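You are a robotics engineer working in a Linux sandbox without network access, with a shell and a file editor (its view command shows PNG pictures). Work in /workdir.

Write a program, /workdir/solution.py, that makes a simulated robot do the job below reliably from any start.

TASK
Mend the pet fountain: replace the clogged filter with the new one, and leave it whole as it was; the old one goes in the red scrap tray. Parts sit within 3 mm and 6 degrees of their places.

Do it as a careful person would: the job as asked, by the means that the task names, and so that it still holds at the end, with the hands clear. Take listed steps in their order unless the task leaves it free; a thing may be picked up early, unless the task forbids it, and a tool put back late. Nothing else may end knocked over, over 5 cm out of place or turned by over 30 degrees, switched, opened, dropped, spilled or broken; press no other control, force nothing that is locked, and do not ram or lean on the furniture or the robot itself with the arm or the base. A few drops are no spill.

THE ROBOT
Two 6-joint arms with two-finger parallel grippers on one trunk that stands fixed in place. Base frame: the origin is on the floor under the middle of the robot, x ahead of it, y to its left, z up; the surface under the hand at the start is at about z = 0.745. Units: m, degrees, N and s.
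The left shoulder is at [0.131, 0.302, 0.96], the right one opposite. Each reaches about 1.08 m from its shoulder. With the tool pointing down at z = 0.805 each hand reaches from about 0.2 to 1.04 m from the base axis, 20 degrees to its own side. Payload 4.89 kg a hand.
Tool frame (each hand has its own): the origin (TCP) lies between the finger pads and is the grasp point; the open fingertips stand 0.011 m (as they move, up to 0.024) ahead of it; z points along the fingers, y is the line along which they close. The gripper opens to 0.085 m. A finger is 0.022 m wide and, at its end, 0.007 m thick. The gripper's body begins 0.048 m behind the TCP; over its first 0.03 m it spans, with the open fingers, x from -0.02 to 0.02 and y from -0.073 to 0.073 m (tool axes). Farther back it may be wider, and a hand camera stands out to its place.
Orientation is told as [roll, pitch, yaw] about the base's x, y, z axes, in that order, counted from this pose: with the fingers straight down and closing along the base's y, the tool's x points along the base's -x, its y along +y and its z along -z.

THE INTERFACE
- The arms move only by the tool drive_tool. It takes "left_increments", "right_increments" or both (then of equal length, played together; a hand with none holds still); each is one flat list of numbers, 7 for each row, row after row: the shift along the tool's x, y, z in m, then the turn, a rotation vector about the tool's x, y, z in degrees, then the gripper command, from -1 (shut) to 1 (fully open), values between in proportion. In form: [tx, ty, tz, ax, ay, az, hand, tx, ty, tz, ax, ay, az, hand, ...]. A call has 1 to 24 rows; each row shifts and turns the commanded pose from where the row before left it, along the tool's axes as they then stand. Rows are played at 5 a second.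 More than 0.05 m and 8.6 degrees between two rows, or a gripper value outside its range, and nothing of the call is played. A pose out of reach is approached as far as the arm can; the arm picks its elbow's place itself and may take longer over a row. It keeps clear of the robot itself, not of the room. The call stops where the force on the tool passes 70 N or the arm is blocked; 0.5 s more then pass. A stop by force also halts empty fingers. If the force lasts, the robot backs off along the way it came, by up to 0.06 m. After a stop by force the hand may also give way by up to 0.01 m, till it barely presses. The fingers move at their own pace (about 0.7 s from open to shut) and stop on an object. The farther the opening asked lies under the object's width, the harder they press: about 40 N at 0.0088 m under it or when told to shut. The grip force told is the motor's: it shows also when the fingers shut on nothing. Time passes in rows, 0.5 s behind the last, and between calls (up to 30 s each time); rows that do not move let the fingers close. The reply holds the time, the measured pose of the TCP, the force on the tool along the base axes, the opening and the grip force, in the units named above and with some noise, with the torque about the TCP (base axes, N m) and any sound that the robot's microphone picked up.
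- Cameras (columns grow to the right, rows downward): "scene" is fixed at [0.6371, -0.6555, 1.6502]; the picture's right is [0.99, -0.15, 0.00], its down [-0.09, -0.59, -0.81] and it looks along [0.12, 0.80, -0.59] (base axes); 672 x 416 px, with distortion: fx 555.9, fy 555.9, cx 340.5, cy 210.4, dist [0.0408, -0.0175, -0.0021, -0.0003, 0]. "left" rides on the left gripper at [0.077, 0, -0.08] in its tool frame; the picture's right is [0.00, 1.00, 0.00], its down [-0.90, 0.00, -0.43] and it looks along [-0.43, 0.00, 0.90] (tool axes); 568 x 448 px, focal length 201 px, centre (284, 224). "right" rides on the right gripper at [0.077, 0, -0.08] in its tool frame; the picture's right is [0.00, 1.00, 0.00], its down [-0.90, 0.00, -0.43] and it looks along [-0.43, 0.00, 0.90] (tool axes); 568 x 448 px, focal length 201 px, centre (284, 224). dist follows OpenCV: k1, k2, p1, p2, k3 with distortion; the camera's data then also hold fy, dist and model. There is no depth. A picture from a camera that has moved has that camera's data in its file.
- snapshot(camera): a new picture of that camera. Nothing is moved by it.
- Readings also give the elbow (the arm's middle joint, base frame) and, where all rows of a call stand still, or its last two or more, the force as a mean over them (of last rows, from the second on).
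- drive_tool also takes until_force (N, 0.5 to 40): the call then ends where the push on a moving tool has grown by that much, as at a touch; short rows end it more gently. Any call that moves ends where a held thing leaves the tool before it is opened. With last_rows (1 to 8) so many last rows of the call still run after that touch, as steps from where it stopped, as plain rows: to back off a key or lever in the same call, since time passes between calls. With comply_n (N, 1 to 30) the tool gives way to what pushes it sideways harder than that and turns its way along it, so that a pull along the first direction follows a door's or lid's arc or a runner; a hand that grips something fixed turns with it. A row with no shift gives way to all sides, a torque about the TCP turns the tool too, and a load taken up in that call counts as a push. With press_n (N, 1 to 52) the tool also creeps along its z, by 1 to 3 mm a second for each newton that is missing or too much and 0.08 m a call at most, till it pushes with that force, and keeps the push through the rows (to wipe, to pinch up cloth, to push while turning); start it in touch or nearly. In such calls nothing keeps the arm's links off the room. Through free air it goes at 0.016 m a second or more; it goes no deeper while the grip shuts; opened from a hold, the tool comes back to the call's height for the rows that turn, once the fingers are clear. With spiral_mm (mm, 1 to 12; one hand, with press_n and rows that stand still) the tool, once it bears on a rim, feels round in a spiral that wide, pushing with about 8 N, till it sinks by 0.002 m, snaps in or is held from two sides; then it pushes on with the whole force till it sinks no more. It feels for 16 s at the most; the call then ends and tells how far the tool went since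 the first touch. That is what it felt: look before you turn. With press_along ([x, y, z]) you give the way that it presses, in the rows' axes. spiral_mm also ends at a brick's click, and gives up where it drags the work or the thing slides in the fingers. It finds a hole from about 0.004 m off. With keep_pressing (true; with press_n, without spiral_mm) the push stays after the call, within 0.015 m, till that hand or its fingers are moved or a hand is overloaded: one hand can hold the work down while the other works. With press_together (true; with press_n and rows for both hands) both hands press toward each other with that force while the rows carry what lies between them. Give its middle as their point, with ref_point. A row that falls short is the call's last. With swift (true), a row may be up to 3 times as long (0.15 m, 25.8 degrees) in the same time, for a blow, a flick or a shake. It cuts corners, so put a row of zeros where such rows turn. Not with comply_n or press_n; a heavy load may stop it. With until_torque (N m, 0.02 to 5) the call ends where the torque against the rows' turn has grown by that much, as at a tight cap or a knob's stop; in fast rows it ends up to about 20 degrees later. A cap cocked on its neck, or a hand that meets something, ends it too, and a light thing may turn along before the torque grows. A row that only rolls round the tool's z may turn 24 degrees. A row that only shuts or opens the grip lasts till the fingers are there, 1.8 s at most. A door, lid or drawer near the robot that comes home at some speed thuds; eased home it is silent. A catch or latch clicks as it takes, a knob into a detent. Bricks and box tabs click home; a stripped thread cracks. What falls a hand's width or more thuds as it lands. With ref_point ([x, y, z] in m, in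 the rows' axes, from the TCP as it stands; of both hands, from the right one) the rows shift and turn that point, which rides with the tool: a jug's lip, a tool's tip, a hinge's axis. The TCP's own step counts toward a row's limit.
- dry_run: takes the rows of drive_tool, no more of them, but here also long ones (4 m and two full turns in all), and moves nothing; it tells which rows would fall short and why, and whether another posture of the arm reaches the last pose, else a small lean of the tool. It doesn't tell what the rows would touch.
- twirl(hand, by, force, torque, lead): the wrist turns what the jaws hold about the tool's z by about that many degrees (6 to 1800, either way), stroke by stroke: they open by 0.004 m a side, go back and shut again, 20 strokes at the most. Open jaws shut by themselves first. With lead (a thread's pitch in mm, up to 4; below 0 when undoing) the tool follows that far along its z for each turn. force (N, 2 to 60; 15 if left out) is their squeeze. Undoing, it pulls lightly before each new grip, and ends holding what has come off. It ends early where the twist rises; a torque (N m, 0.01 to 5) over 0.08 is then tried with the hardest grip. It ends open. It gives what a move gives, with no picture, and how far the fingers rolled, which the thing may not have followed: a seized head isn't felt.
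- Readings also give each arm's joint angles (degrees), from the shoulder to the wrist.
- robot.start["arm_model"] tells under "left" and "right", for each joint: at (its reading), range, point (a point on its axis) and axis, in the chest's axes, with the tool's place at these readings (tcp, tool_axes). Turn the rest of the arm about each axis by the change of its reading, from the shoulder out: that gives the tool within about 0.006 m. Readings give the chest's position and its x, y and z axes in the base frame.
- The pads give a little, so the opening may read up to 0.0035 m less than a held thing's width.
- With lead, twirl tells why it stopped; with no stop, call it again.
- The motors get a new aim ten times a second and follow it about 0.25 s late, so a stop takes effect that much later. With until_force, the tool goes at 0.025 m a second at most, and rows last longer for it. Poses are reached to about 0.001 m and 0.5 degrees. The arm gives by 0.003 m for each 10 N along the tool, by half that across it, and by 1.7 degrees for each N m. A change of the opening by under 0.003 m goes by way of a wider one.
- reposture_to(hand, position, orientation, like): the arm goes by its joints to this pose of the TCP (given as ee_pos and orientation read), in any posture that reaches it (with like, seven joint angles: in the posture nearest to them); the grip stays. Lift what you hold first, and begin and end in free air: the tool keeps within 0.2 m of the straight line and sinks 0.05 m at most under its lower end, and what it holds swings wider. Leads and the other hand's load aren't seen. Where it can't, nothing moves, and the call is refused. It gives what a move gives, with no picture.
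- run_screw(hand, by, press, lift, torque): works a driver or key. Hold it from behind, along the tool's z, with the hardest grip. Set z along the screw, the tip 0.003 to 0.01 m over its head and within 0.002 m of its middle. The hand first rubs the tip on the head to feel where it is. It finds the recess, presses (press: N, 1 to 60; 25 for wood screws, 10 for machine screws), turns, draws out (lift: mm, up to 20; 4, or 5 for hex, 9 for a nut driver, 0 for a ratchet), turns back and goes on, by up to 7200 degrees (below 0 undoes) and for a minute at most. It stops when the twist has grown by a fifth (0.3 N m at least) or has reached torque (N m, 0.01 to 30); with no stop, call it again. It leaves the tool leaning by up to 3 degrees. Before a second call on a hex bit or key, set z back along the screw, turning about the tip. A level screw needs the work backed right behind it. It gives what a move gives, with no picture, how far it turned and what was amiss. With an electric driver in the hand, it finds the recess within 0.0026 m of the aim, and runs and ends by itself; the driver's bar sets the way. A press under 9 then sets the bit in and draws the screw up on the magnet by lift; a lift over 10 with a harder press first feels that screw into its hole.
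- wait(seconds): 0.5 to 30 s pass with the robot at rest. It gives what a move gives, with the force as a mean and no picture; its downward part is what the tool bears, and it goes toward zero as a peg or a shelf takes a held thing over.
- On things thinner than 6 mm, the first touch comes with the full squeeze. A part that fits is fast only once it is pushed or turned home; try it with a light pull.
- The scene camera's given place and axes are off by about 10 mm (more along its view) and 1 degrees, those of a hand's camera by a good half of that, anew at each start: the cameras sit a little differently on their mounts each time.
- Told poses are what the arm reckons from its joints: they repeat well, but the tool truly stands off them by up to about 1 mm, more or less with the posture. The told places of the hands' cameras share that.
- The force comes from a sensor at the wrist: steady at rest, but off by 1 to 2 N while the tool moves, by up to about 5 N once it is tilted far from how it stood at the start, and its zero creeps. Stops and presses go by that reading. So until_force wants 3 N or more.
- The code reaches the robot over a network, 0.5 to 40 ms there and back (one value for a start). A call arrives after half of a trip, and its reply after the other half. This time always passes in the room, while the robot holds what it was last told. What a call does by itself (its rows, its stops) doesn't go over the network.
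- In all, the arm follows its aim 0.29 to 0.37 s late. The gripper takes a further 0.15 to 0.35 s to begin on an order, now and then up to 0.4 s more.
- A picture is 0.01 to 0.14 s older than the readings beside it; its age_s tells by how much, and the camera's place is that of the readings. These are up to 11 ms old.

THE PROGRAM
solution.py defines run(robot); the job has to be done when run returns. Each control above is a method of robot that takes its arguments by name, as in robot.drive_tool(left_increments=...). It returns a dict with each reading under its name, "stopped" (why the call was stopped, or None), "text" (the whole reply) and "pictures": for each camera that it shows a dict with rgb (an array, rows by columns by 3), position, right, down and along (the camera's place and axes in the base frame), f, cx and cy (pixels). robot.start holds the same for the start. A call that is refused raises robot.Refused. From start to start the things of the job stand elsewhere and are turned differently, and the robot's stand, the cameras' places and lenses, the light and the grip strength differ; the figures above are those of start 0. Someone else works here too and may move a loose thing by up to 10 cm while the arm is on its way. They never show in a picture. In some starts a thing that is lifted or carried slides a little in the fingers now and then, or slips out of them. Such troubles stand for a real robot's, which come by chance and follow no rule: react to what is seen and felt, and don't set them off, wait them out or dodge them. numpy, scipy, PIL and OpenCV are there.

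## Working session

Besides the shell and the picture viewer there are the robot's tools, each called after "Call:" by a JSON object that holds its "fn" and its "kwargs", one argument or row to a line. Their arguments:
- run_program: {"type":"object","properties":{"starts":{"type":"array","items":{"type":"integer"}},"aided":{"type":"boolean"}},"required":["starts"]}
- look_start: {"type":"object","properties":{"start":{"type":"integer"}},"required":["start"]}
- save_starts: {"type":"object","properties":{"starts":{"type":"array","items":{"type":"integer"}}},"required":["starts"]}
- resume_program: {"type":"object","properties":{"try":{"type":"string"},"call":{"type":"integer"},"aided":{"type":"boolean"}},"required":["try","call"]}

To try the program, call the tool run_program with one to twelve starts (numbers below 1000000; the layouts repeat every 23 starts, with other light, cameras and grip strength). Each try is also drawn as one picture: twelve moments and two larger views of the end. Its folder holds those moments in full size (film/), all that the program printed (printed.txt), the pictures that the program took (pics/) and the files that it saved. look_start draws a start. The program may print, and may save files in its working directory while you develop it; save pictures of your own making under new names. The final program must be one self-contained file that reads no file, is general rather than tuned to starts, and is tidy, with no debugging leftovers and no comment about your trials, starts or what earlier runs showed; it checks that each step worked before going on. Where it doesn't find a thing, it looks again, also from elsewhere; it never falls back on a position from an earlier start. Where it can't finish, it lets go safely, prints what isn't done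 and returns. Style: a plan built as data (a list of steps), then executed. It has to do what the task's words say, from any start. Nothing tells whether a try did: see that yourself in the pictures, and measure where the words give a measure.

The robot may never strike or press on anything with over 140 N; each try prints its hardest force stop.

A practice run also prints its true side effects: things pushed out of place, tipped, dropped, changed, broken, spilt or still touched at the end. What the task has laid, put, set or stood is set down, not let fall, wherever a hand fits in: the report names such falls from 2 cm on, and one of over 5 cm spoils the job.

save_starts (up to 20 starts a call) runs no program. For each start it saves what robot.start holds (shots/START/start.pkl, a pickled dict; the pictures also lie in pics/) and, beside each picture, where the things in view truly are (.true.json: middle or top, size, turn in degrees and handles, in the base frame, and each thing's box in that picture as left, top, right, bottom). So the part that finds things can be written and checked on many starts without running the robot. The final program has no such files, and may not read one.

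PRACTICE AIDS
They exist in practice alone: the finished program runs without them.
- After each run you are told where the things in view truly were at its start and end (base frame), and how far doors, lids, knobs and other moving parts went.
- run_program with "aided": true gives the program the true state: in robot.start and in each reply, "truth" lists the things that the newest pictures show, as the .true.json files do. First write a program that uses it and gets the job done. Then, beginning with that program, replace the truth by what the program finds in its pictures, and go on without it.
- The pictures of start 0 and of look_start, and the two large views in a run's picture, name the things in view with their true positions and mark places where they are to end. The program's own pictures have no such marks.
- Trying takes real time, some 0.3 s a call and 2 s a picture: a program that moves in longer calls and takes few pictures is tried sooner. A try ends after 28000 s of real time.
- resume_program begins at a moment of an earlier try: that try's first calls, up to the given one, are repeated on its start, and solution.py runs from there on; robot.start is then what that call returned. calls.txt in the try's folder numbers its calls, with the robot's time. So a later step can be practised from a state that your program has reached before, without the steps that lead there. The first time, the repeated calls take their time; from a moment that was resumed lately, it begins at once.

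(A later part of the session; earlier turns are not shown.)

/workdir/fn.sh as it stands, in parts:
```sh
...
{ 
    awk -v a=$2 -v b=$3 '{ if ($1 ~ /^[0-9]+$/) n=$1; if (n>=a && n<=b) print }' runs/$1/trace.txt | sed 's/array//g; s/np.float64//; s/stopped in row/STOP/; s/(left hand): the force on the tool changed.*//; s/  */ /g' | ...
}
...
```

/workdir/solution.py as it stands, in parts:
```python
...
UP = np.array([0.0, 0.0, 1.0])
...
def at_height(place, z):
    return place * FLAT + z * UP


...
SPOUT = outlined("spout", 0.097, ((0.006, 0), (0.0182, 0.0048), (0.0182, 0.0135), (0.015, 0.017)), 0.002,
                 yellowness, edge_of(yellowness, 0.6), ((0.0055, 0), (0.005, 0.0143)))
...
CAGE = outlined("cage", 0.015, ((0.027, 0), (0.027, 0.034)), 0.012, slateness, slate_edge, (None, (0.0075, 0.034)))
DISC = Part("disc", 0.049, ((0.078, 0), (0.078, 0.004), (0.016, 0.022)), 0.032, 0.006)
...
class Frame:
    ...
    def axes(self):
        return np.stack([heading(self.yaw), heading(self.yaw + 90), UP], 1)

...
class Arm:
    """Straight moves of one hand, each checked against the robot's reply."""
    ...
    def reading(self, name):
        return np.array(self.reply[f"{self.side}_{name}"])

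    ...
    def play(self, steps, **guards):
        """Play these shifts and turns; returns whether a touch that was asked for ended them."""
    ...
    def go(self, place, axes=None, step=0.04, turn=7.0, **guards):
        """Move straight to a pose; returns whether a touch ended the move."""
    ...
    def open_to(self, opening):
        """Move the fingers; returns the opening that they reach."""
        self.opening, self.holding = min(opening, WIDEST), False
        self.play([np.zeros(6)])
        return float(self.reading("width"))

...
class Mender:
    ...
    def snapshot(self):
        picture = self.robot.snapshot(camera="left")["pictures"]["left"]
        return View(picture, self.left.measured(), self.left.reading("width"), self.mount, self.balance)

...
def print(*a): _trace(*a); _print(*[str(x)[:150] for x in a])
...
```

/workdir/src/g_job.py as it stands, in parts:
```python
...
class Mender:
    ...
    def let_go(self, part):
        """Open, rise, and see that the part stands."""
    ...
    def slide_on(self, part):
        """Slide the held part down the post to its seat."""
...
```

```bash
cd /workdir && sed -n '83,240p' runs/043_start231/trace.txt | sed 's/array//g; s/np.float64//; s/stopped in row/STOP/; s/(left hand): the force on the tool changed.*//; s/  */ /g' | grep -v "peer/travel\|-> None" | cut -c1-170 | head -60; echo; sed -n '176,222p' runs/043_start245/trace.txt | sed 's/array//g; s/np.float64//; s/stopped in row/STOP/; s/(left hand): the force on the tool changed.*//; s/  */ /g' | cut -c1-150
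```

```text
 TURN 0.1 az 25.2 holding False
 80 121.8 l take_off(disc)/pick(disc)/grasp(disc)/open_to [0.8792, 0.2312, 0.8374] F [-1.0, 0.6, 0.3] w 0.0316 26.1 
 81 123.9 l take_off(disc)/pick(disc)/lift/carry [0.8791, 0.2314, 0.9419] F [-0.4, 0.2, -1.7] w 0.0316 26.1 
 82 126.6 l take_off(disc)/lower(disc)/bring/travel [0.6911, 0.1086, 0.9589] F [1.9, 1.0, -0.8] w 0.0232 0.0 STOP 8 (left hand): the held thing left the tool; the comman
 83 128.2 l take_off(disc)/lower(disc)/bring/travel/open_to [0.6941, 0.1103, 0.9603] F [-1.0, -0.4, -0.2] w 0.0532 0.1 
Again: take off the disc, as it slipped out of the fingers.
 sight bowl [0.884 0.234 0.755] 0.01 -> (([0.8839, 0.2331, 0.7554]), 0.86, 0.0, 0.0)
 sight disc [0.689 0.109 0.755] 0.25 -> (([0.7579, 0.1649, 0.7922]), (1.0), 30.5, -4.6)
 sight disc [0.689 0.109 0.789] 0.25 -> (([0.7579, 0.1649, 0.7922]), (1.0), 30.5, -4.6)
 89 136.9 l recover(disc)/stand_up(disc)/move_out(disc)/travel [0.727, 0.1428, 0.9155] F [-0.4, -0.5, -1.5] w 0.0481 0.1 
 90 142.4 l recover(disc)/stand_up(disc)/move_out(disc)/travel [0.7482, 0.1576, 0.9158] F [-0.5, 0.1, -0.1] w 0.0481 0.2 
 91 143.7 l recover(disc)/stand_up(disc)/move_out(disc)/travel [0.7499, 0.1592, 0.9153] F [-0.6, 0.0, -0.2] w 0.0481 0.0 
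 92 144.6 l recover(disc)/stand_up(disc)/move_out(disc)/travel [0.7509, 0.1591, 0.887] F [0.0, 0.1, 0.3] w 0.0481 0.0 
 93 147.9 l recover(disc)/stand_up(disc)/move_out(disc)/descend(disc) [0.7509, 0.1593, 0.8271] F [0.1, -0.2, 0.3] w 0.0481 0.0 {'until_force': 6} 
 94 150.2 l recover(disc)/stand_up(disc)/move_out(disc)/grasp(disc)/open_to [0.751, 0.1593, 0.8272] F [0.3, -0.3, 0.3] w 0.0313 26.7 
 95 152.2 l recover(disc)/stand_up(disc)/move_out(disc)/travel [0.7504, 0.1593, 0.9929] F [-0.9, 0.1, -1.9] w 0.0313 26.1 
 96 153.9 l recover(disc)/stand_up(disc)/move_out(disc)/travel [0.5997, 0.05, 1.023] F [-0.5, 0.0, -1.8] w 0.0308 25.9 
 97 159.4 l recover(disc)/stand_up(disc)/move_out(disc)/travel [0.6, 0.05, 1.023] F [-0.2, -0.4, -0.7] w 0.0308 25.5 
 98 160.5 l recover(disc)/stand_up(disc)/move_out(disc)/travel [0.6, 0.0495, 1.0227] F [-1.1, 0.0, -1.3] w 0.0308 25.5 
 99 162.2 l recover(disc)/stand_up(disc)/move_out(disc)/travel [0.5472, 0.2176, 0.9935] F [-0.7, 0.5, -1.6] w 0.0308 26.4 
100 163.7 l recover(disc)/stand_up(disc)/move_out(disc)/travel [0.5466, 0.2176, 0.8436] F [-0.9, 0.1, -1.0] w 0.0308 25.3 
101 168.1 l recover(disc)/stand_up(disc)/move_out(disc) [0.5465, 0.2171, 0.7818] F [-0.7, 0.8, -0.1] w 0.0308 26.0 {'until_force': 3} STOP 18 
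102 169.4 l recover(disc)/stand_up(disc)/move_out(disc)/open_to [0.5465, 0.2171, 0.7818] F [-1.0, 0.3, -0.4] w 0.0575 0.2 
103 170.9 l recover(disc)/stand_up(disc)/move_out(disc) [0.5461, 0.2168, 0.8617] F [-0.1, 0.4, -0.7] w 0.0575 0.0 
 sight bowl [0.884 0.233 0.755] 0.01 -> (([0.8838, 0.2327, 0.7555]), 0.98, 0.0, 0.0)
 sight disc [0.56 0.224 0.745] 0.25 -> (([0.5566, 0.2227, 0.7458]), (1.0), 0.3, -1.8)
 sight disc [0.56 0.224 0.779] 0.25 -> (([0.5566, 0.2227, 0.7458]), (1.0), 0.3, -1.8)
 sight bowl [0.884 0.233 0.755] 0.01 -> (([0.8837, 0.2336, 0.7556]), 0.89, 0.0, 0.0)
127 205.2 l recover(cage)/stand_up(cage)/move_out(cage)/travel [0.809, 0.0832, 0.915] F [-0.9, -0.2, 0.2] w 0.0705 0.1 
128 207.1 l recover(cage)/stand_up(cage)/move_out(cage)/travel [0.5998, 0.0504, 0.9448] F [0.2, -1.1, -0.2] w 0.0705 0.0 
129 212.6 l recover(cage)/stand_up(cage)/move_out(cage)/travel [0.5998, 0.0503, 0.9449] F [-0.5, -0.8, 0.0] w 0.0705 0.1 
130 213.7 l recover(cage)/stand_up(cage)/move_out(cage)/travel [0.5998, 0.0503, 0.9449] F [0.1, -0.3, -0.2] w 0.0705 0.0 
131 215.6 l recover(cage)/stand_up(cage)/move_out(cage)/travel [0.7829, 0.1922, 0.9145] F [-1.3, 0.0, 0.0] w 0.0705 0.2 
132 216.8 l recover(cage)/stand_up(cage)/move_out(cage)/travel [0.7832, 0.1923, 0.8535] F [-0.9, 0.3, 0.6] w 0.0705 0.1 
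133 219.9 l recover(cage)/stand_up(cage)/move_out(cage)/descend(cage) [0.783, 0.1923, 0.7932] F [-1.2, 0.2, 0.9] w 0.0705 0.2 {'until_force': 6} 
134 222.1 l recover(cage)/stand_up(cage)/move_out(cage)/grasp(cage)/open_to [0.783, 0.1924, 0.7931] F [-0.8, 0.6, 0.8] w 0.0537 26.3 
135 223.7 l recover(cage)/stand_up(cage)/move_out(cage)/travel [0.7829, 0.1923, 0.9244] F [-1.2, -0.2, -0.2] w 0.0537 26.5 
136 225.6 l recover(cage)/stand_up(cage)/move_out(cage)/travel [0.6006, 0.0496, 0.9555] F [-0.3, 0.3, -0.5] w 0.0537 25.9 
137 230.9 l recover(cage)/stand_up(cage)/move_out(cage)/travel [0.6005, 0.0495, 0.9547] F [0.0, 0.0, -0.4] w 0.0537 26.4 
138 233.5 l recover(cage)/stand_up(cage)/move_out(cage)/travel [0.6156, 0.0757, 0.9249] F [-0.4, 0.3, -1.0] w 0.0537 26.2 
139 234.8 l recover(cage)/stand_up(cage)/move_out(cage)/travel [0.6152, 0.0756, 0.8102] F [-1.1, 0.9, -0.8] w 0.0537 26.3 
140 237.5 l recover(cage)/stand_up(cage)/move_out(cage) [0.6156, 0.0756, 0.7789] F [-0.4, 1.0, 0.9] w 0.0537 26.6 {'until_force': 3} STOP 9 
141 239.0 l recover(cage)/stand_up(cage)/move_out(cage)/open_to [0.6156, 0.0756, 0.7789] F [-0.5, 0.8, 0.0] w 0.0788 0.1 
142 240.5 l recover(cage)/stand_up(cage)/move_out(cage) [0.6153, 0.0756, 0.8586] F [-0.7, 0.4, -0.7] w 0.0788 0.1 
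 sight bowl [0.884 0.234 0.755] 0.01 -> (([0.8841, 0.2332, 0.7556]), 0.96, 0.0, 0.0)
 sight cage [0.641 0.084 0.755] 0.25 -> (([0.6258, 0.0801, 0.7585]), 0.97, 0.0, 0.0)
160 265.8 l scrap(clogged)/pick(clogged)/locate(clogged)/travel [0.6304, -0.0315, 0.9147] F [-1.1, 0.4, 0.5] w 0.0675 0.0 
161 268.5 l scrap(clogged)/pick(clogged)/locate(clogged)/travel [0.881, 0.2318, 0.919] F [-0.8, -0.1, 0.6] w 0.0675 0.0 
 sight bowl [0.884 0.233 0.755] 0.01 -> (([0.8839, 0.2337, 0.7557]), 0.93, 0.0, 0.0)
 sight clogged filter [0.884 0.234 0.782] 0.02 -> (([0.8839, 0.2335, 0.7823]), 0.77, 0.0, 0.0)
163 269.7 l scrap(clogged)/pick(clogged) [0.8805, 0.2321, 0.8538] F [-0.5, 0.4, 0.4] w 0.0675 0.1 
 sight clogged filter [0.884 0.234 0.782] 0.015 -> (([0.8837, 0.2334, 0.7825]), 0.96, 0.0, 0.0)
165 272.3 l scrap(clogged)/pick(clogged)/descend(clogged) [0.8808, 0.2325, 0.8092] F [-0.5, -0.2, 0.0] w 0.0675 0.1 {'until_force': 6} 
 sight clogged filter [0.884 0.233 0.782] 0.015 -> (([0.8837, 0.2333, 0.7827]), 0.84, 0.0, 0.0)
167 274.3 l scrap(clogged)/pick(clogged)/grasp(clogged)/open_to [0.8808, 0.2324, 0.8092] F [-0.2, -0.3, 0.2] w 0.0451 26.2 
168 276.4 l scrap(clogged)/pick(clogged)/lift/carry [0.8805, 0.2321, 0.901] F [-0.3, 0.1, -0.9] w 0.0451 26.2 
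169 277.8 l scrap(clogged)/bring/travel [0.9601, 0.3017, 0.9012] F [-1.2, 0.0, 1.0] w 0.0451 26.6 
 sight clogged filter [0.963 0.303 0.874] 0.015 -> (([0.9631, 0.3032, 0.8747]), 1.0, 0.0, 0.0)
 find_tray -> Frame(place=([1.0846, 0.4135, 0.745 ]), yaw=43.90475904954057)
171 279.9 l scrap(clogged)/carry [1.0675, 0.3978, 0.8249] F [-0.6, -0.3, -0.2] w 0.0451 26.6 

 sight disc [0.562 0.246 0.745] 0.02 -> (([0.5618, 0.2458, 0.7452]), (1.0), 0.4, -6.9)
162 236.8 l fit(disc)/pick(disc) [0.5598, 0.2426, 0.823] F [1.0, 1.2, 0.4] w 0.0539 0.0 
 sight disc [0.562 0.246 0.745] 0.015 -> None
Again: fit the disc, as the disc has moved.
164 238.0 l fit(disc)/pick(disc)/locate(disc)/travel [0.5595, 0.2421, 0.8869] F [0.8, 1.8, -0.7] w 0.0539 0.1 
 sight disc [0.562 0.246 0.745] 0.02 -> None
 sight disc [0.562 0.246 0.745] 0.13 -> (([0.621 , 0.3106, 0.7454]), (1.0), 0.4, -6.8)
166 239.1 l fit(disc)/pick(disc)/locate(disc)/recover(disc)/stand_up(disc)/search(disc)/peer/travel [0.5598, 0.2423, 0.9149] F [1.3, 1.3, -0.2] w 0.05
167 240.3 l fit(disc)/pick(disc)/locate(disc)/recover(disc)/stand_up(disc)/search(disc)/peer/travel [0.5968, 0.2619, 0.9957] F [-0.1, 1.4, -0.7] w 0.0
 sight bowl [0.883 0.233 0.755] 0.01 -> (([0.8837, 0.2334, 0.7552]), 0.96, 0.0, 0.0)
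 sight disc [0.884 0.233 0.804] 0.01 -> None
 sight disc [0.621 0.311 0.745] 0.25 -> (([0.6211, 0.3111, 0.7462]), (1.0), 1.7, -6.7)
 sight disc [0.884 0.233 0.804] 0.09 -> None
 sight disc [0.621 0.311 0.779] 0.25 -> (([0.6211, 0.3111, 0.7462]), (1.0), 1.7, -6.7)
169 244.1 l fit(disc)/pick(disc)/locate(disc)/recover(disc)/stand_up(disc)/search(disc)/scan(disc)/inspect(disc)/peer/travel [0.5966, 0.2619, 1.0998] 
170 244.9 l fit(disc)/pick(disc)/locate(disc)/recover(disc)/stand_up(disc)/search(disc)/scan(disc)/inspect(disc)/peer/travel [0.6069, 0.2809, 1.1006] 
171 246.6 l fit(disc)/pick(disc)/locate(disc)/recover(disc)/stand_up(disc)/search(disc)/scan(disc)/inspect(disc)/peer/travel [0.6074, 0.281, 0.9363] F
173 250.5 l fit(disc)/pick(disc)/locate(disc)/recover(disc)/stand_up(disc)/move_out(disc)/travel [0.6072, 0.2816, 1.0997] F [0.1, 1.0, -0.8] w 0.0481 
174 251.7 l fit(disc)/pick(disc)/locate(disc)/recover(disc)/stand_up(disc)/move_out(disc)/travel [0.6203, 0.3023, 1.0996] F [1.0, 0.9, -0.2] w 0.0481 
175 254.1 l fit(disc)/pick(disc)/locate(disc)/recover(disc)/stand_up(disc)/move_out(disc)/travel [0.6202, 0.3015, 0.8394] F [1.2, 0.7, -0.3] w 0.0481 
176 257.2 l fit(disc)/pick(disc)/locate(disc)/recover(disc)/stand_up(disc)/move_out(disc)/descend(disc) [0.6196, 0.3014, 0.7805] F [0.8, 1.2, 0.9] w 0
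177 258.6 l fit(disc)/pick(disc)/locate(disc)/recover(disc)/stand_up(disc)/move_out(disc)/grasp(disc)/open_to [0.6196, 0.3014, 0.7805] F [0.5, 1.1, -0
178 261.8 l fit(disc)/pick(disc)/locate(disc)/recover(disc)/stand_up(disc)/move_out(disc)/travel [0.6193, 0.3026, 1.1999] F [0.1, 0.8, -2.0] w 0.0319 
179 265.1 l fit(disc)/pick(disc)/locate(disc)/recover(disc)/stand_up(disc)/move_out(disc)/travel [0.6309, 0.0836, 1.201] F [-1.0, 1.9, -0.5] w 0.0319 
180 267.6 l fit(disc)/pick(disc)/locate(disc)/recover(disc)/stand_up(disc)/move_out(disc)/travel [0.6311, 0.0828, 0.8541] F [-0.5, 2.2, -0.8] w 0.0319
181 271.9 l fit(disc)/pick(disc)/locate(disc)/recover(disc)/stand_up(disc)/move_out(disc) [0.631, 0.0826, 0.7904] F [0.1, 1.3, 0.8] w 0.0319 16.7 {'un
182 273.1 l fit(disc)/pick(disc)/locate(disc)/recover(disc)/stand_up(disc)/move_out(disc)/open_to [0.631, 0.0826, 0.7903] F [-0.7, 1.5, 0.8] w 0.0577 
183 274.6 l fit(disc)/pick(disc)/locate(disc)/recover(disc)/stand_up(disc)/move_out(disc) [0.6308, 0.0829, 0.8704] F [-0.7, 1.1, -0.6] w 0.0577 0.0 
184 275.8 l fit(disc)/pick(disc)/locate(disc)/recover(disc)/stand_up(disc)/search(disc)/peer/travel [0.6307, 0.084, 0.9148] F [-0.7, 1.6, -0.5] w 0.05
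185 277.0 l fit(disc)/pick(disc)/locate(disc)/recover(disc)/stand_up(disc)/search(disc)/peer/travel [0.5858, 0.0773, 1.0059] F [-0.8, 1.9, 0.2] w 0.05
 sight bowl [0.884 0.233 0.755] 0.01 -> (([0.8843, 0.2331, 0.7554]), 0.96, 0.0, 0.0)
 sight disc [0.884 0.233 0.804] 0.01 -> None
 sight disc [0.64 0.081 0.755] 0.25 -> (([0.6394, 0.0813, 0.7565]), (1.0), 0.9, -7.3)
 sight disc [0.884 0.233 0.804] 0.09 -> None
 sight disc [0.64 0.081 0.789] 0.25 -> (([0.6394, 0.0813, 0.7565]), (1.0), 0.9, -7.3)
187 279.7 l fit(disc)/pick(disc)/locate(disc)/recover(disc)/stand_up(disc)/search(disc)/scan(disc)/inspect(disc)/peer/travel [0.606, 0.078, 0.9154] F 
188 280.7 l fit(disc)/pick(disc)/locate(disc)/recover(disc)/stand_up(disc)/search(disc)/scan(disc)/inspect(disc)/peer/travel [0.6052, 0.0785, 0.852] F
190 283.3 l fit(disc)/pick(disc)/locate(disc)/travel [0.6053, 0.0784, 0.915] F [-0.3, 1.5, 0.0] w 0.0545 0.1 
191 285.8 l fit(disc)/pick(disc)/locate(disc)/travel [0.6372, 0.077, 0.915] F [0.0, 1.2, -0.2] w 0.0545 0.0 
192 286.6 l fit(disc)/pick(disc)/locate(disc)/travel [0.6375, 0.0772, 0.8975] F [1.1, 1.2, 0.4] w 0.0545 0.1 
 sight disc [0.64 0.081 0.755] 0.02 -> (([0.6399, 0.0809, 0.7551]), (1.0), 0.3, -7.4)
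194 287.8 l fit(disc)/pick(disc) [0.6377, 0.0773, 0.8325] F [0.5, 0.8, 0.2] w 0.0545 0.1 
 sight disc [0.64 0.081 0.755] 0.015 -> (([0.6398, 0.0812, 0.7546]), (1.0), 0.2, -7.3)
 TURN -52.4 az 60.8 holding False
196 290.5 l fit(disc)/pick(disc)/descend(disc) [0.6379, 0.0772, 0.7873] F [0.2, 0.9, 0.2] w 0.0545 0.1 {'until_force': 6} 
 sight disc [0.64 0.081 0.755] 0.015 -> (([0.6397, 0.0807, 0.7549]), (1.0), 0.2, -7.3)
 TURN -52.4 az 60.8 holding False
```

```bash
cd /workdir && sed -n '99,116p;158,194p' runs/043_start243/trace.txt | sed 's/array//g; s/np.float64//; s/stopped in row/STOP/; s/(left hand): the force on the tool changed.*//; s/  */ /g' | cut -c1-230; echo; grep -c spiral_mm runs/04[0-9]*/trace.txt runs/03[6-9]*/trace.txt | grep -v ":0"; grep -n "def fit_tilted_disc" -A22 src/c_parts.py
```

```text
 93 139.0 l take_off(cage)/pick(cage)/locate(cage)/travel [0.7911, -0.0041, 0.9143] F [1.7, 0.0, 0.0] w 0.076 0.1 
 94 141.0 l take_off(cage)/pick(cage)/locate(cage)/travel [0.8802, 0.2335, 0.9173] F [1.5, 0.0, 0.6] w 0.076 0.0 
 sight bowl [0.884 0.235 0.756] 0.01 -> (([0.8838, 0.2347, 0.7559]), 0.97, 0.0, 0.0)
 sight cage [0.884 0.235 0.771] 0.02 -> (([0.884 , 0.2341, 0.7705]), 0.97, 0.0, 0.0)
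 96 142.1 l take_off(cage)/pick(cage) [0.8809, 0.2329, 0.8517] F [1.7, 0.5, 0.6] w 0.076 0.1 
 sight cage [0.884 0.234 0.771] 0.015 -> (([0.8841, 0.2338, 0.7702]), 0.94, 0.0, 0.0)
 98 144.8 l take_off(cage)/pick(cage)/descend(cage) [0.8811, 0.2328, 0.8064] F [1.6, 0.3, 0.7] w 0.076 0.1 {'until_force': 6} 
 sight cage [0.884 0.234 0.771] 0.015 -> (([0.8838, 0.2336, 0.7699]), 0.85, 0.0, 0.0)
100 146.9 l take_off(cage)/pick(cage)/grasp(cage)/open_to [0.8811, 0.2327, 0.8065] F [1.9, 0.6, 0.7] w 0.054 27.4 
101 149.0 l take_off(cage)/pick(cage)/lift/carry [0.8805, 0.2327, 0.9102] F [1.7, 0.2, -0.3] w 0.054 26.9 
102 154.0 l take_off(cage)/lower(cage)/bring/travel [0.7282, -0.152, 0.9097] F [1.4, 0.4, 0.4] w 0.054 26.8 
 sight cage [ 0.731 -0.152 0.874] 0.015 -> (([ 0.7306, -0.1522, 0.8728]), 0.92, 0.0, 0.0)
104 155.5 l take_off(cage)/lower(cage)/carry [0.7287, -0.1519, 0.8315] F [1.5, 0.2, 0.5] w 0.054 27.6 
105 158.6 l take_off(cage)/lower(cage)/carry [0.7285, -0.152, 0.7814] F [1.9, 0.3, 1.7] w 0.054 27.3 {'until_force': 3} STOP 13 
106 159.8 l take_off(cage)/let_go(cage)/open_to [0.7284, -0.1519, 0.7814] F [1.6, 0.5, 1.0] w 0.0739 0.1 
107 161.2 l take_off(cage)/let_go(cage) [0.7283, -0.1518, 0.8615] F [1.9, -0.2, -0.1] w 0.0739 0.0 
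 sight cage [ 0.731 -0.152 0.745] 0.02 -> (([ 0.7306, -0.1515, 0.743 ]), 0.99, 0.0, 0.0)
109 163.4 l scrap(clogged)/pick(clogged)/locate(clogged)/travel [0.7285, -0.1517, 0.9149] F [1.3, 0.2, 0.0] w 0.068 0.0 
146 211.9 l fit_cage/fit(cage)/pick(cage)/locate(cage)/travel [0.7288, -0.1516, 0.914] F [1.6, 0.4, 0.4] w 0.0764 0.2 
147 212.8 l fit_cage/fit(cage)/pick(cage)/locate(cage)/travel [0.728, -0.1518, 0.89] F [1.4, 0.4, 0.8] w 0.0764 0.1 
 sight cage [ 0.731 -0.152 0.745] 0.02 -> (([ 0.7308, -0.1515, 0.7436]), 1.0, 0.0, 0.0)
149 213.8 l fit_cage/fit(cage)/pick(cage) [0.7283, -0.1518, 0.8249] F [1.2, 0.2, 1.0] w 0.0764 0.0 
 sight cage [ 0.731 -0.151 0.745] 0.015 -> (([ 0.7305, -0.1515, 0.7426]), 0.94, 0.0, 0.0)
151 216.3 l fit_cage/fit(cage)/pick(cage)/descend(cage) [0.728, -0.1518, 0.7804] F [1.3, 0.6, 1.1] w 0.0764 0.0 {'until_force': 6} 
 sight cage [ 0.731 -0.152 0.745] 0.015 -> (([ 0.7304, -0.1517, 0.7447]), 0.92, 0.0, 0.0)
153 218.4 l fit_cage/fit(cage)/pick(cage)/grasp(cage)/open_to [0.728, -0.1518, 0.7804] F [1.2, 0.7, 1.4] w 0.054 27.5 
154 220.9 l fit_cage/fit(cage)/pick(cage)/lift/carry [0.7277, -0.1514, 0.9103] F [1.2, 0.6, -0.2] w 0.054 27.5 
155 223.8 l fit_cage/fit(cage)/slide_on(cage)/bring/travel [0.8811, 0.2334, 0.9113] F [1.1, -0.5, 0.8] w 0.054 26.7 
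 sight cage [0.883 0.234 0.876] 0.015 -> (([0.883 , 0.2352, 0.8755]), 0.89, 0.0, 0.0)
 sight bowl [0.884 0.235 0.756] 0.01 -> (([0.8836, 0.2351, 0.756 ]), 0.93, 0.0, 0.0)
157 224.7 l fit_cage/fit(cage)/slide_on(cage) [0.8824, 0.2326, 0.9111] F [1.4, -0.3, 0.5] w 0.054 27.2 
158 228.1 l fit_cage/fit(cage)/slide_on(cage)/push_home(cage) [0.8818, 0.2329, 0.8547] F [-0.8, -1.1, 1.6] w 0.054 27.8 {'until_force': 8} STOP 14 
159 229.2 l fit_cage/fit(cage)/slide_on(cage)/push_home(cage) [0.8814, 0.2327, 0.8541] F [-1.8, -1.5, 0.1] w 0.054 27.2 {'until_force': 8} STOP 3 
160 252.8 l fit_cage/fit(cage)/slide_on(cage)/push_home(cage) [0.8829, 0.2345, 0.8046] F [5.4, 1.8, 8.4] w 0.054 27.6 {'press_n': 8, 'spiral_mm': 4, 'press_along': [-0.5045276238150191, 0.0030138129006234, 0.8633902905056152]} !th
161 254.7 l fit_cage/fit(cage)/slide_on(cage)/let_go(cage)/open_to [0.8829, 0.2346, 0.8046] F [1.8, -0.3, 0.4] w 0.0739 0.1 
162 256.1 l fit_cage/fit(cage)/slide_on(cage)/let_go(cage) [0.882, 0.2331, 0.8796] F [1.5, 0.2, 0.1] w 0.0739 0.1 
 sight cage [0.885 0.236 0.771] 0.02 -> (([0.8862, 0.2365, 0.7706]), 0.97, 0.0, 0.0)
164 257.7 l fit(disc)/pick(disc)/locate(disc)/travel [0.8819, 0.2329, 0.9151] F [1.5, -0.2, 0.3] w 0.054 0.1 
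165 259.8 l fit(disc)/pick(disc)/locate(disc)/travel [0.7914, -0.0046, 0.9152] F [1.1, 0.3, 0.3] w 0.054 0.1 
166 260.6 l fit(disc)/pick(disc)/locate(disc)/travel [0.7915, -0.0039, 0.8979] F [1.5, 0.1, 1.0] w 0.054 0.2 
 sight disc [ 0.796 -0.004 0.755] 0.02 -> (([ 0.7955, -0.0031, 0.7557]), (1.0), 0.3, -2.5)
168 261.7 l fit(disc)/pick(disc) [0.7912, -0.0039, 0.8327] F [1.4, 0.1, 0.7] w 0.054 0.1 
 sight disc [ 0.796 -0.003 0.755] 0.015 -> (([ 0.7959, -0.0037, 0.7556]), (0.95), 0.4, -2.5)
 TURN -17.3 az 5.3 holding False
170 264.4 l fit(disc)/pick(disc)/descend(disc) [0.7919, -0.0042, 0.7881] F [1.5, -0.2, 0.9] w 0.054 0.1 {'until_force': 6} 
 sight disc [ 0.796 -0.004 0.755] 0.015 -> (([ 0.7951, -0.0035, 0.7564]), (0.95), 2.6, -2.3)
 TURN -17.1 az 5.3 holding False
172 265.9 l fit(disc)/pick(disc)/grasp(disc)/open_to [0.7921, -0.0041, 0.7871] F [2.0, 0.3, 0.6] w 0.0315 22.8 
173 268.8 l fit(disc)/pick(disc)/lift/carry [0.7913, -0.0042, 0.942] F [1.4, 0.0, -1.2] w 0.0315 22.3 
174 270.5 l fit(disc)/slide_on(disc)/bring/travel [0.7623, 0.1856, 0.9421] F [1.6, -0.4, -0.5] w 0.0315 22.6 
 sight disc [0.765 0.187 0.909] 0.015 -> (([0.7656, 0.188 , 0.9088]), (1.0), 0.7, -0.5)
 TURN -0.4 az 22.3 holding True
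 sight bowl [0.884 0.235 0.756] 0.01 -> (([0.8872, 0.2365, 0.7559]), 0.99, 0.0, 0.0)
176 272.2 l fit(disc)/slide_on(disc) [0.8838, 0.2328, 0.9416] F [0.9, -0.2, -0.7] w 0.0315 22.4 
 sight disc [0.887 0.235 0.908] 0.015 -> (([0.887 , 0.2357, 0.9099]), (1.0), 1.4, -0.4)

runs/040_start203/trace.txt:1
runs/043_start231/trace.txt:1
runs/043_start233/trace.txt:1
runs/043_start240/trace.txt:1
runs/043_start242/trace.txt:1
runs/043_start243/trace.txt:1
runs/043_start246/trace.txt:1
runs/037_start147/trace.txt:1
runs/037_start148/trace.txt:1
runs/037_start155/trace.txt:2
runs/037_start156/trace.txt:2
runs/039_start173/trace.txt:2
runs/039_start174/trace.txt:2
runs/039_start178/trace.txt:1
runs/039_start179/trace.txt:1
runs/039_start180/trace.txt:3
runs/039_start181/trace.txt:1
321:def fit_tilted_disc(view, guess, span):
322-    """Find the disc, however it leans, by seeing it from cameras that lean with it."""
323-    sightings = [fit_disc(view, guess, span, 0.02)]
324-    for turn in (turned(np.radians(20) * spoke) for spoke in SPOKES[::9]):
325-        tilted = copy(view)
326-        tilted.eye, tilted.axes = guess + (view.eye - guess) @ turn, view.axes @ turn
327-        seen = fit_disc(tilted, guess, span, 0.025)
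328-        sightings.append(Sighting(guess + turn @ (seen.place - guess), seen.quality, turn @ seen.axis))
329-    return max(sightings, key=lambda seen: seen.quality)
330-
331-
332-def mouths_match(views, part, seen):
333-    """How well the holes in a part's ends are seen where they should be; an end without one is neutral."""
334-    def shade(view, radius, height):
335-        return darkness(view.sample(view.rgb, seen.place + height * seen.axis + radius * across(seen.axis)[None]))
336-
337-    def match(view, radius, height):
338-        return np.tanh(4 * (shade(view, radius - 0.0015, height) - shade(view, radius + 0.0015, height))).mean()
339-
340-    neutral = 0.38
341-    matches = [match(view, *mouth) if mouth else neutral for view in views for end, mouth in zip((-1, 1), part.mouths)
342-               if end * seen.axis @ unit(view.eye - seen.middle(part)) > 0.25]
343-    return np.mean(matches or neutral)
```

```bash
cd /workdir && for f in runs/043*/trace.txt runs/040*/trace.txt; do if grep -q spiral_mm $f; then echo $f; grep -B2 "spiral_mm" $f | sed 's/array//g; s/np.float64//; s/stopped in row/STOP/; s/(left hand): the force on the tool changed.*//; s/  */ /g; s/{.press_n[^}]*}//; s/l [a-z_()/]*push_home/push/' | cut -c1-300; fi; done; echo; for b in 037 038 039 040 043; do echo $b $(cat runs/${b}*/trace.txt | grep -c "slide_on(cage)/let_go(cage)/open_to") cage fits, $(cat runs/${b}*/trace.txt | grep "push_home(cage)" | grep -c spiral) spirals; done
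```

```text
runs/043_start231/trace.txt
209 331.7 push(cage) [0.8832, 0.2326, 0.8549] F [-0.5, 0.2, -0.1] w 0.054 26.0 {'until_force': 8} STOP 14 
210 332.8 push(cage) [0.8824, 0.2322, 0.8529] F [-4.4, -0.9, -0.1] w 0.054 26.4 {'until_force': 8} STOP 3 
211 353.5 push(cage) [0.8851, 0.2347, 0.8042] F [-14.3, 1.5, 7.0] w 0.054 26.6  !the left tool went since the first touch: [0.0025, 0.0024, -0.0011]
runs/043_start233/trace.txt
212 296.6 push(spout) [0.881, 0.2301, 0.8868] F [-3.4, 0.0, 2.1] w 0.0348 30.6 {'until_force': 15} STOP 7 
213 297.9 push(spout) [0.8811, 0.2303, 0.8862] F [0.0, 0.3, -0.2] w 0.0348 30.5 {'until_force': 15} STOP 4 
214 301.0 push(spout) [0.88, 0.2307, 0.8795] F [0.3, -0.3, 2.0] w 0.0348 30.7  STOP 2 (left hand): it sank and bears again, or is held from !the left tool went since the first touch: [-0.0009, 0.0004, -0.0063] !heard: snap
runs/043_start240/trace.txt
179 254.2 push(disc) [0.8807, 0.2307, 0.8811] F [0.4, 0.5, -0.7] w 0.0308 24.0 {'until_force': 8} STOP 15 
180 255.4 push(disc) [0.8807, 0.2311, 0.8799] F [0.7, 0.1, -0.6] w 0.0308 24.3 {'until_force': 8} STOP 3 
181 266.6 push(disc) [0.8788, 0.2304, 0.8353] F [0.6, 0.3, 0.8] w 0.0308 24.0  STOP 2 (left hand): it sank and bears again, or is held from !the left tool went since the first touch: [-0.0013, -0.0001, -0.0014]
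runs/043_start242/trace.txt
175 254.6 push(disc) [0.8814, 0.2324, 0.8836] F [-1.5, -0.5, 2.0] w 0.0307 28.7 {'until_force': 8} STOP 14 
176 255.8 push(disc) [0.881, 0.2319, 0.8819] F [-0.8, 0.1, -0.2] w 0.0307 29.3 {'until_force': 8} STOP 3 
177 278.6 push(disc) [0.8798, 0.2289, 0.8354] F [-13.1, 1.8, 7.1] w 0.0307 28.3  !the left tool went since the first touch: [-0.0004, -0.0022, -0.0014]
runs/043_start243/trace.txt
158 228.1 push(cage) [0.8818, 0.2329, 0.8547] F [-0.8, -1.1, 1.6] w 0.054 27.8 {'until_force': 8} STOP 14 
159 229.2 push(cage) [0.8814, 0.2327, 0.8541] F [-1.8, -1.5, 0.1] w 0.054 27.2 {'until_force': 8} STOP 3 
160 252.8 push(cage) [0.8829, 0.2345, 0.8046] F [5.4, 1.8, 8.4] w 0.054 27.6  !the left tool went since the first touch: [0.001, 0.0018, -0.0008]
runs/043_start246/trace.txt
278 369.6 push(spout) [0.8809, 0.2317, 0.8858] F [-1.1, 0.8, -0.6] w 0.0347 25.8 {'until_force': 15} STOP 7 
279 370.9 push(spout) [0.881, 0.2317, 0.8851] F [-0.6, 1.1, -1.0] w 0.0347 26.1 {'until_force': 15} STOP 3 
280 372.8 push(spout) [0.88, 0.2318, 0.8788] F [-1.9, 1.8, 0.0] w 0.0347 26.0  STOP 2 (left hand): it sank and bears again, or is held from !the left tool went since the first touch: [-0.0009, -0.0001, -0.0006] !heard: snap
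runs/040_start203/trace.txt
154 217.0 push(cage) [0.8463, 0.3379, 0.856] F [1.1, 0.1, 0.7] w 0.0532 31.4 {'until_force': 8} STOP 14 
155 218.1 push(cage) [0.8458, 0.3377, 0.8558] F [1.0, 0.5, 1.3] w 0.0532 31.7 {'until_force': 8} STOP 3 
156 238.3 push(cage) [0.8461, 0.3392, 0.8058] F [0.3, 2.5, 10.8] w 0.0532 30.9  !the left tool went since the first touch: [0.0003, 0.0013, -0.0006]

037 8 cage fits, 2 spirals
038 0 cage fits, 0 spirals
039 6 cage fits, 3 spirals
040 7 cage fits, 1 spirals
043 10 cage fits, 2 spiralscat: 'runs/038*/trace.txt': No such file or directory
cat: 'runs/038*/trace.txt': No such file or directory
```

```bash
cd /workdir && cat src/*.py > solution.py && cat >> solution.py <<'EOF'

def run(robot):
    arm = Arm(robot, "left")
    w = float(arm.reading("width"))
    part = min((CAGE, DISC, SPOUT), key=lambda p: abs(p.waist - 0.001 - w))
    arm.opening = part.waist - 0.009
    force = 15 if part is SPOUT else 8
    print(part.name, arm.place, robot.start["clock"])
    arm.play([np.zeros(6)] * 8, press_n=force, press_along=(-arm.axes[2]).tolist())
    print("press", arm.reply["clock"], arm.place, arm.reading("force"), arm.reply["stopped"], arm.reply.get("heard"))
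    arm.go(at_height(arm.place, {CAGE: 0.795, DISC: 0.825, SPOUT: 0.868}[part]), step=0.005, until_force=force)
    print("push", arm.reply["clock"], arm.place, arm.reading("force"), arm.reply.get("heard"))
    arm.open_to(part.waist + 0.02)
    arm.go(arm.place + 0.08 * UP)
    robot.snapshot(camera="left")
EOF
grep -n "^15[789] " runs/043_start243/calls.txt; grep -n "^209 " runs/043_start231/calls.txt
```

```text
157:157 224.7 s drive_tool
158:158 228.1 s drive_tool
159:159 229.2 s drive_tool
209:209 331.7 s drive_tool
```

Call:
{"fn": "resume_program", "kwargs": {
  "try": "043_start243",
  "call": 158
}}

```text
start 243: the program ran to its end; ended at 236 s after 5 calls; force stops 0; side effects: none; picture: runs/044_start243/film.png
truly, at the start (base frame, m): new filter middle [0.709, 0.122, 0.764], turned -22.0 degrees; drinking disc middle [0.884, 0.233, 0.815], turned 45.0 degrees; blue fountain dome middle [0.884, 0.233, 0.837], turned 45.0 degrees; yellow spout middle [0.884, 0.233, 0.86], turned 45.0 degrees; pet scrap top [1.085, 0.414, 0.759], turned 45.0 degrees
truly, at the end (base frame, m): filter cage middle [0.885, 0.234, 0.787], turned 44.0 degrees; drinking disc middle [0.796, -0.004, 0.766], turned 28.0 degrees; blue fountain dome middle [0.597, 0.223, 0.756], turned 69.0 degrees; yellow spout middle [0.944, 0.088, 0.763], turned 46.0 degrees; clogged filter middle [1.071, 0.4, 0.768], turned 50.0 degrees; pet scrap top [1.085, 0.414, 0.759], turned 45.0 degrees; pet fountain bowl middle [0.884, 0.234, 0.807], turned 45.0 degrees; grey pet board middle [0.909, 0.209, 0.75], turned 45.0 degrees; red scrap tray middle [1.085, 0.414, 0.766], turned 45.0 degrees; pet fountain leaflet middle [0.69, 0.641, 0.878], turned 43.0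 degrees
cage [0.8819 0.2331 0.8549] 228.1
press 230.4 [0.8818 0.2328 0.8498] [-4.1 -1.2  0.8] None None
push 233.2 [0.8819 0.2326 0.8054] [-1.3 -1.7  0.8] None
```

Call:
{"fn": "resume_program", "kwargs": {
  "try": "043_start242",
  "call": 175
}}

```text
start 242: the program ran to its end; ended at 262 s after 5 calls; force stops 0; side effects: none; picture: runs/045_start242/film.png
truly, at the start (base frame, m): new filter middle [0.728, -0.066, 0.764], turned -82.0 degrees; drinking disc middle [0.884, 0.233, 0.815], turned 45.0 degrees; blue fountain dome middle [0.884, 0.233, 0.837], turned 45.0 degrees; yellow spout middle [0.884, 0.233, 0.86], turned 45.0 degrees; pet scrap top [1.085, 0.414, 0.759], turned 45.0 degrees
truly, at the end (base frame, m): drinking disc middle [0.884, 0.234, 0.815], turned 44.0 degrees; blue fountain dome middle [0.952, 0.084, 0.766], turned 56.0 degrees; yellow spout middle [0.84, 0.083, 0.763], turned 22.0 degrees; clogged filter middle [1.068, 0.399, 0.768], turned 50.0 degrees; pet scrap top [1.084, 0.415, 0.759], turned 45.0 degrees; pet fountain bowl middle [0.884, 0.233, 0.807], turned 45.0 degrees; grey pet board middle [0.909, 0.209, 0.75], turned 45.0 degrees; red scrap tray middle [1.084, 0.415, 0.766], turned 45.0 degrees
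disc [0.8814 0.2325 0.8833] 254.6
press 256.9 [0.8805 0.2318 0.8819] [-3.2 -1.4  6.5] None None
push 259.6 [0.8802 0.2316 0.8363] [-1.8 -2.2  1.5] None
```

Call:
{"fn": "resume_program", "kwargs": {
  "try": "043_start231",
  "call": 209
}}

```text
start 231: the program ran to its end; ended at 339 s after 5 calls; force stops 0; side effects: none; picture: runs/046_start231/film.png
truly, at the start (base frame, m): new filter middle [0.717, 0.045, 0.764], turned 49.0 degrees; drinking disc middle [0.884, 0.233, 0.815], turned 45.0 degrees; blue fountain dome middle [0.884, 0.233, 0.837], turned 45.0 degrees; yellow spout middle [0.884, 0.233, 0.86], turned 45.0 degrees; pet scrap top [1.085, 0.414, 0.759], turned 45.0 degrees; pet fountain leaflet middle [0.702, 0.493, 0.878], turned 30.0 degrees
truly, at the end (base frame, m): filter cage middle [0.885, 0.233, 0.787], turned -138.0 degrees; drinking disc middle [0.557, 0.223, 0.756], turned -167.0 degrees; blue fountain dome middle [0.823, 0.081, 0.766], turned 28.0 degrees; yellow spout middle [0.755, 0.15, 0.763], turned 28.0 degrees; clogged filter middle [1.07, 0.4, 0.768], turned 50.0 degrees; pet scrap top [1.085, 0.414, 0.759], turned 45.0 degrees; pet fountain bowl middle [0.884, 0.233, 0.807], turned 45.0 degrees; grey pet board middle [0.909, 0.209, 0.75], turned 45.0 degrees; red scrap tray middle [1.085, 0.414, 0.766], turned 45.0 degrees
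cage [0.8831 0.2326 0.855 ] 331.7
press 334.0 [0.8824 0.2324 0.8422] [-3.3 -0.4  0.8] None None
push 336.6 [0.8826 0.2321 0.8051] [-0.8 -0.3  1. ] None
```

Call:
{"fn": "resume_program", "kwargs": {
  "try": "043_start233",
  "call": 212
}}

```text
start 233: the program ran to its end; ended at 303 s after 5 calls; force stops 0; side effects: none; picture: runs/047_start233/film.png
truly, at the start (base frame, m): new filter middle [0.668, 0.024, 0.764], turned -165.0 degrees; drinking disc middle [0.884, 0.233, 0.815], turned 45.0 degrees; blue fountain dome middle [0.884, 0.233, 0.837], turned 45.0 degrees; yellow spout middle [0.884, 0.233, 0.86], turned 45.0 degrees; pet scrap top [1.085, 0.414, 0.759], turned 45.0 degrees
truly, at the end (base frame, m): drinking disc middle [0.885, 0.233, 0.815], turned 45.0 degrees; blue fountain dome middle [0.884, 0.233, 0.837], turned 43.0 degrees; yellow spout middle [0.884, 0.233, 0.86], turned 44.0 degrees; clogged filter middle [1.07, 0.4, 0.768], turned 50.0 degrees; pet scrap top [1.085, 0.414, 0.759], turned 45.0 degrees; pet fountain bowl middle [0.884, 0.233, 0.807], turned 45.0 degrees; grey pet board middle [0.909, 0.209, 0.75], turned 45.0 degrees; red scrap tray middle [1.085, 0.414, 0.766], turned 45.0 degrees
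spout [0.8811 0.2302 0.8868] 296.6
press 298.8 [0.8802 0.2311 0.88  ] [-5.4  1.2  8.9] None snap
push 300.1 [0.8802 0.231  0.8799] [-4.6  1.2  3.3] None
```

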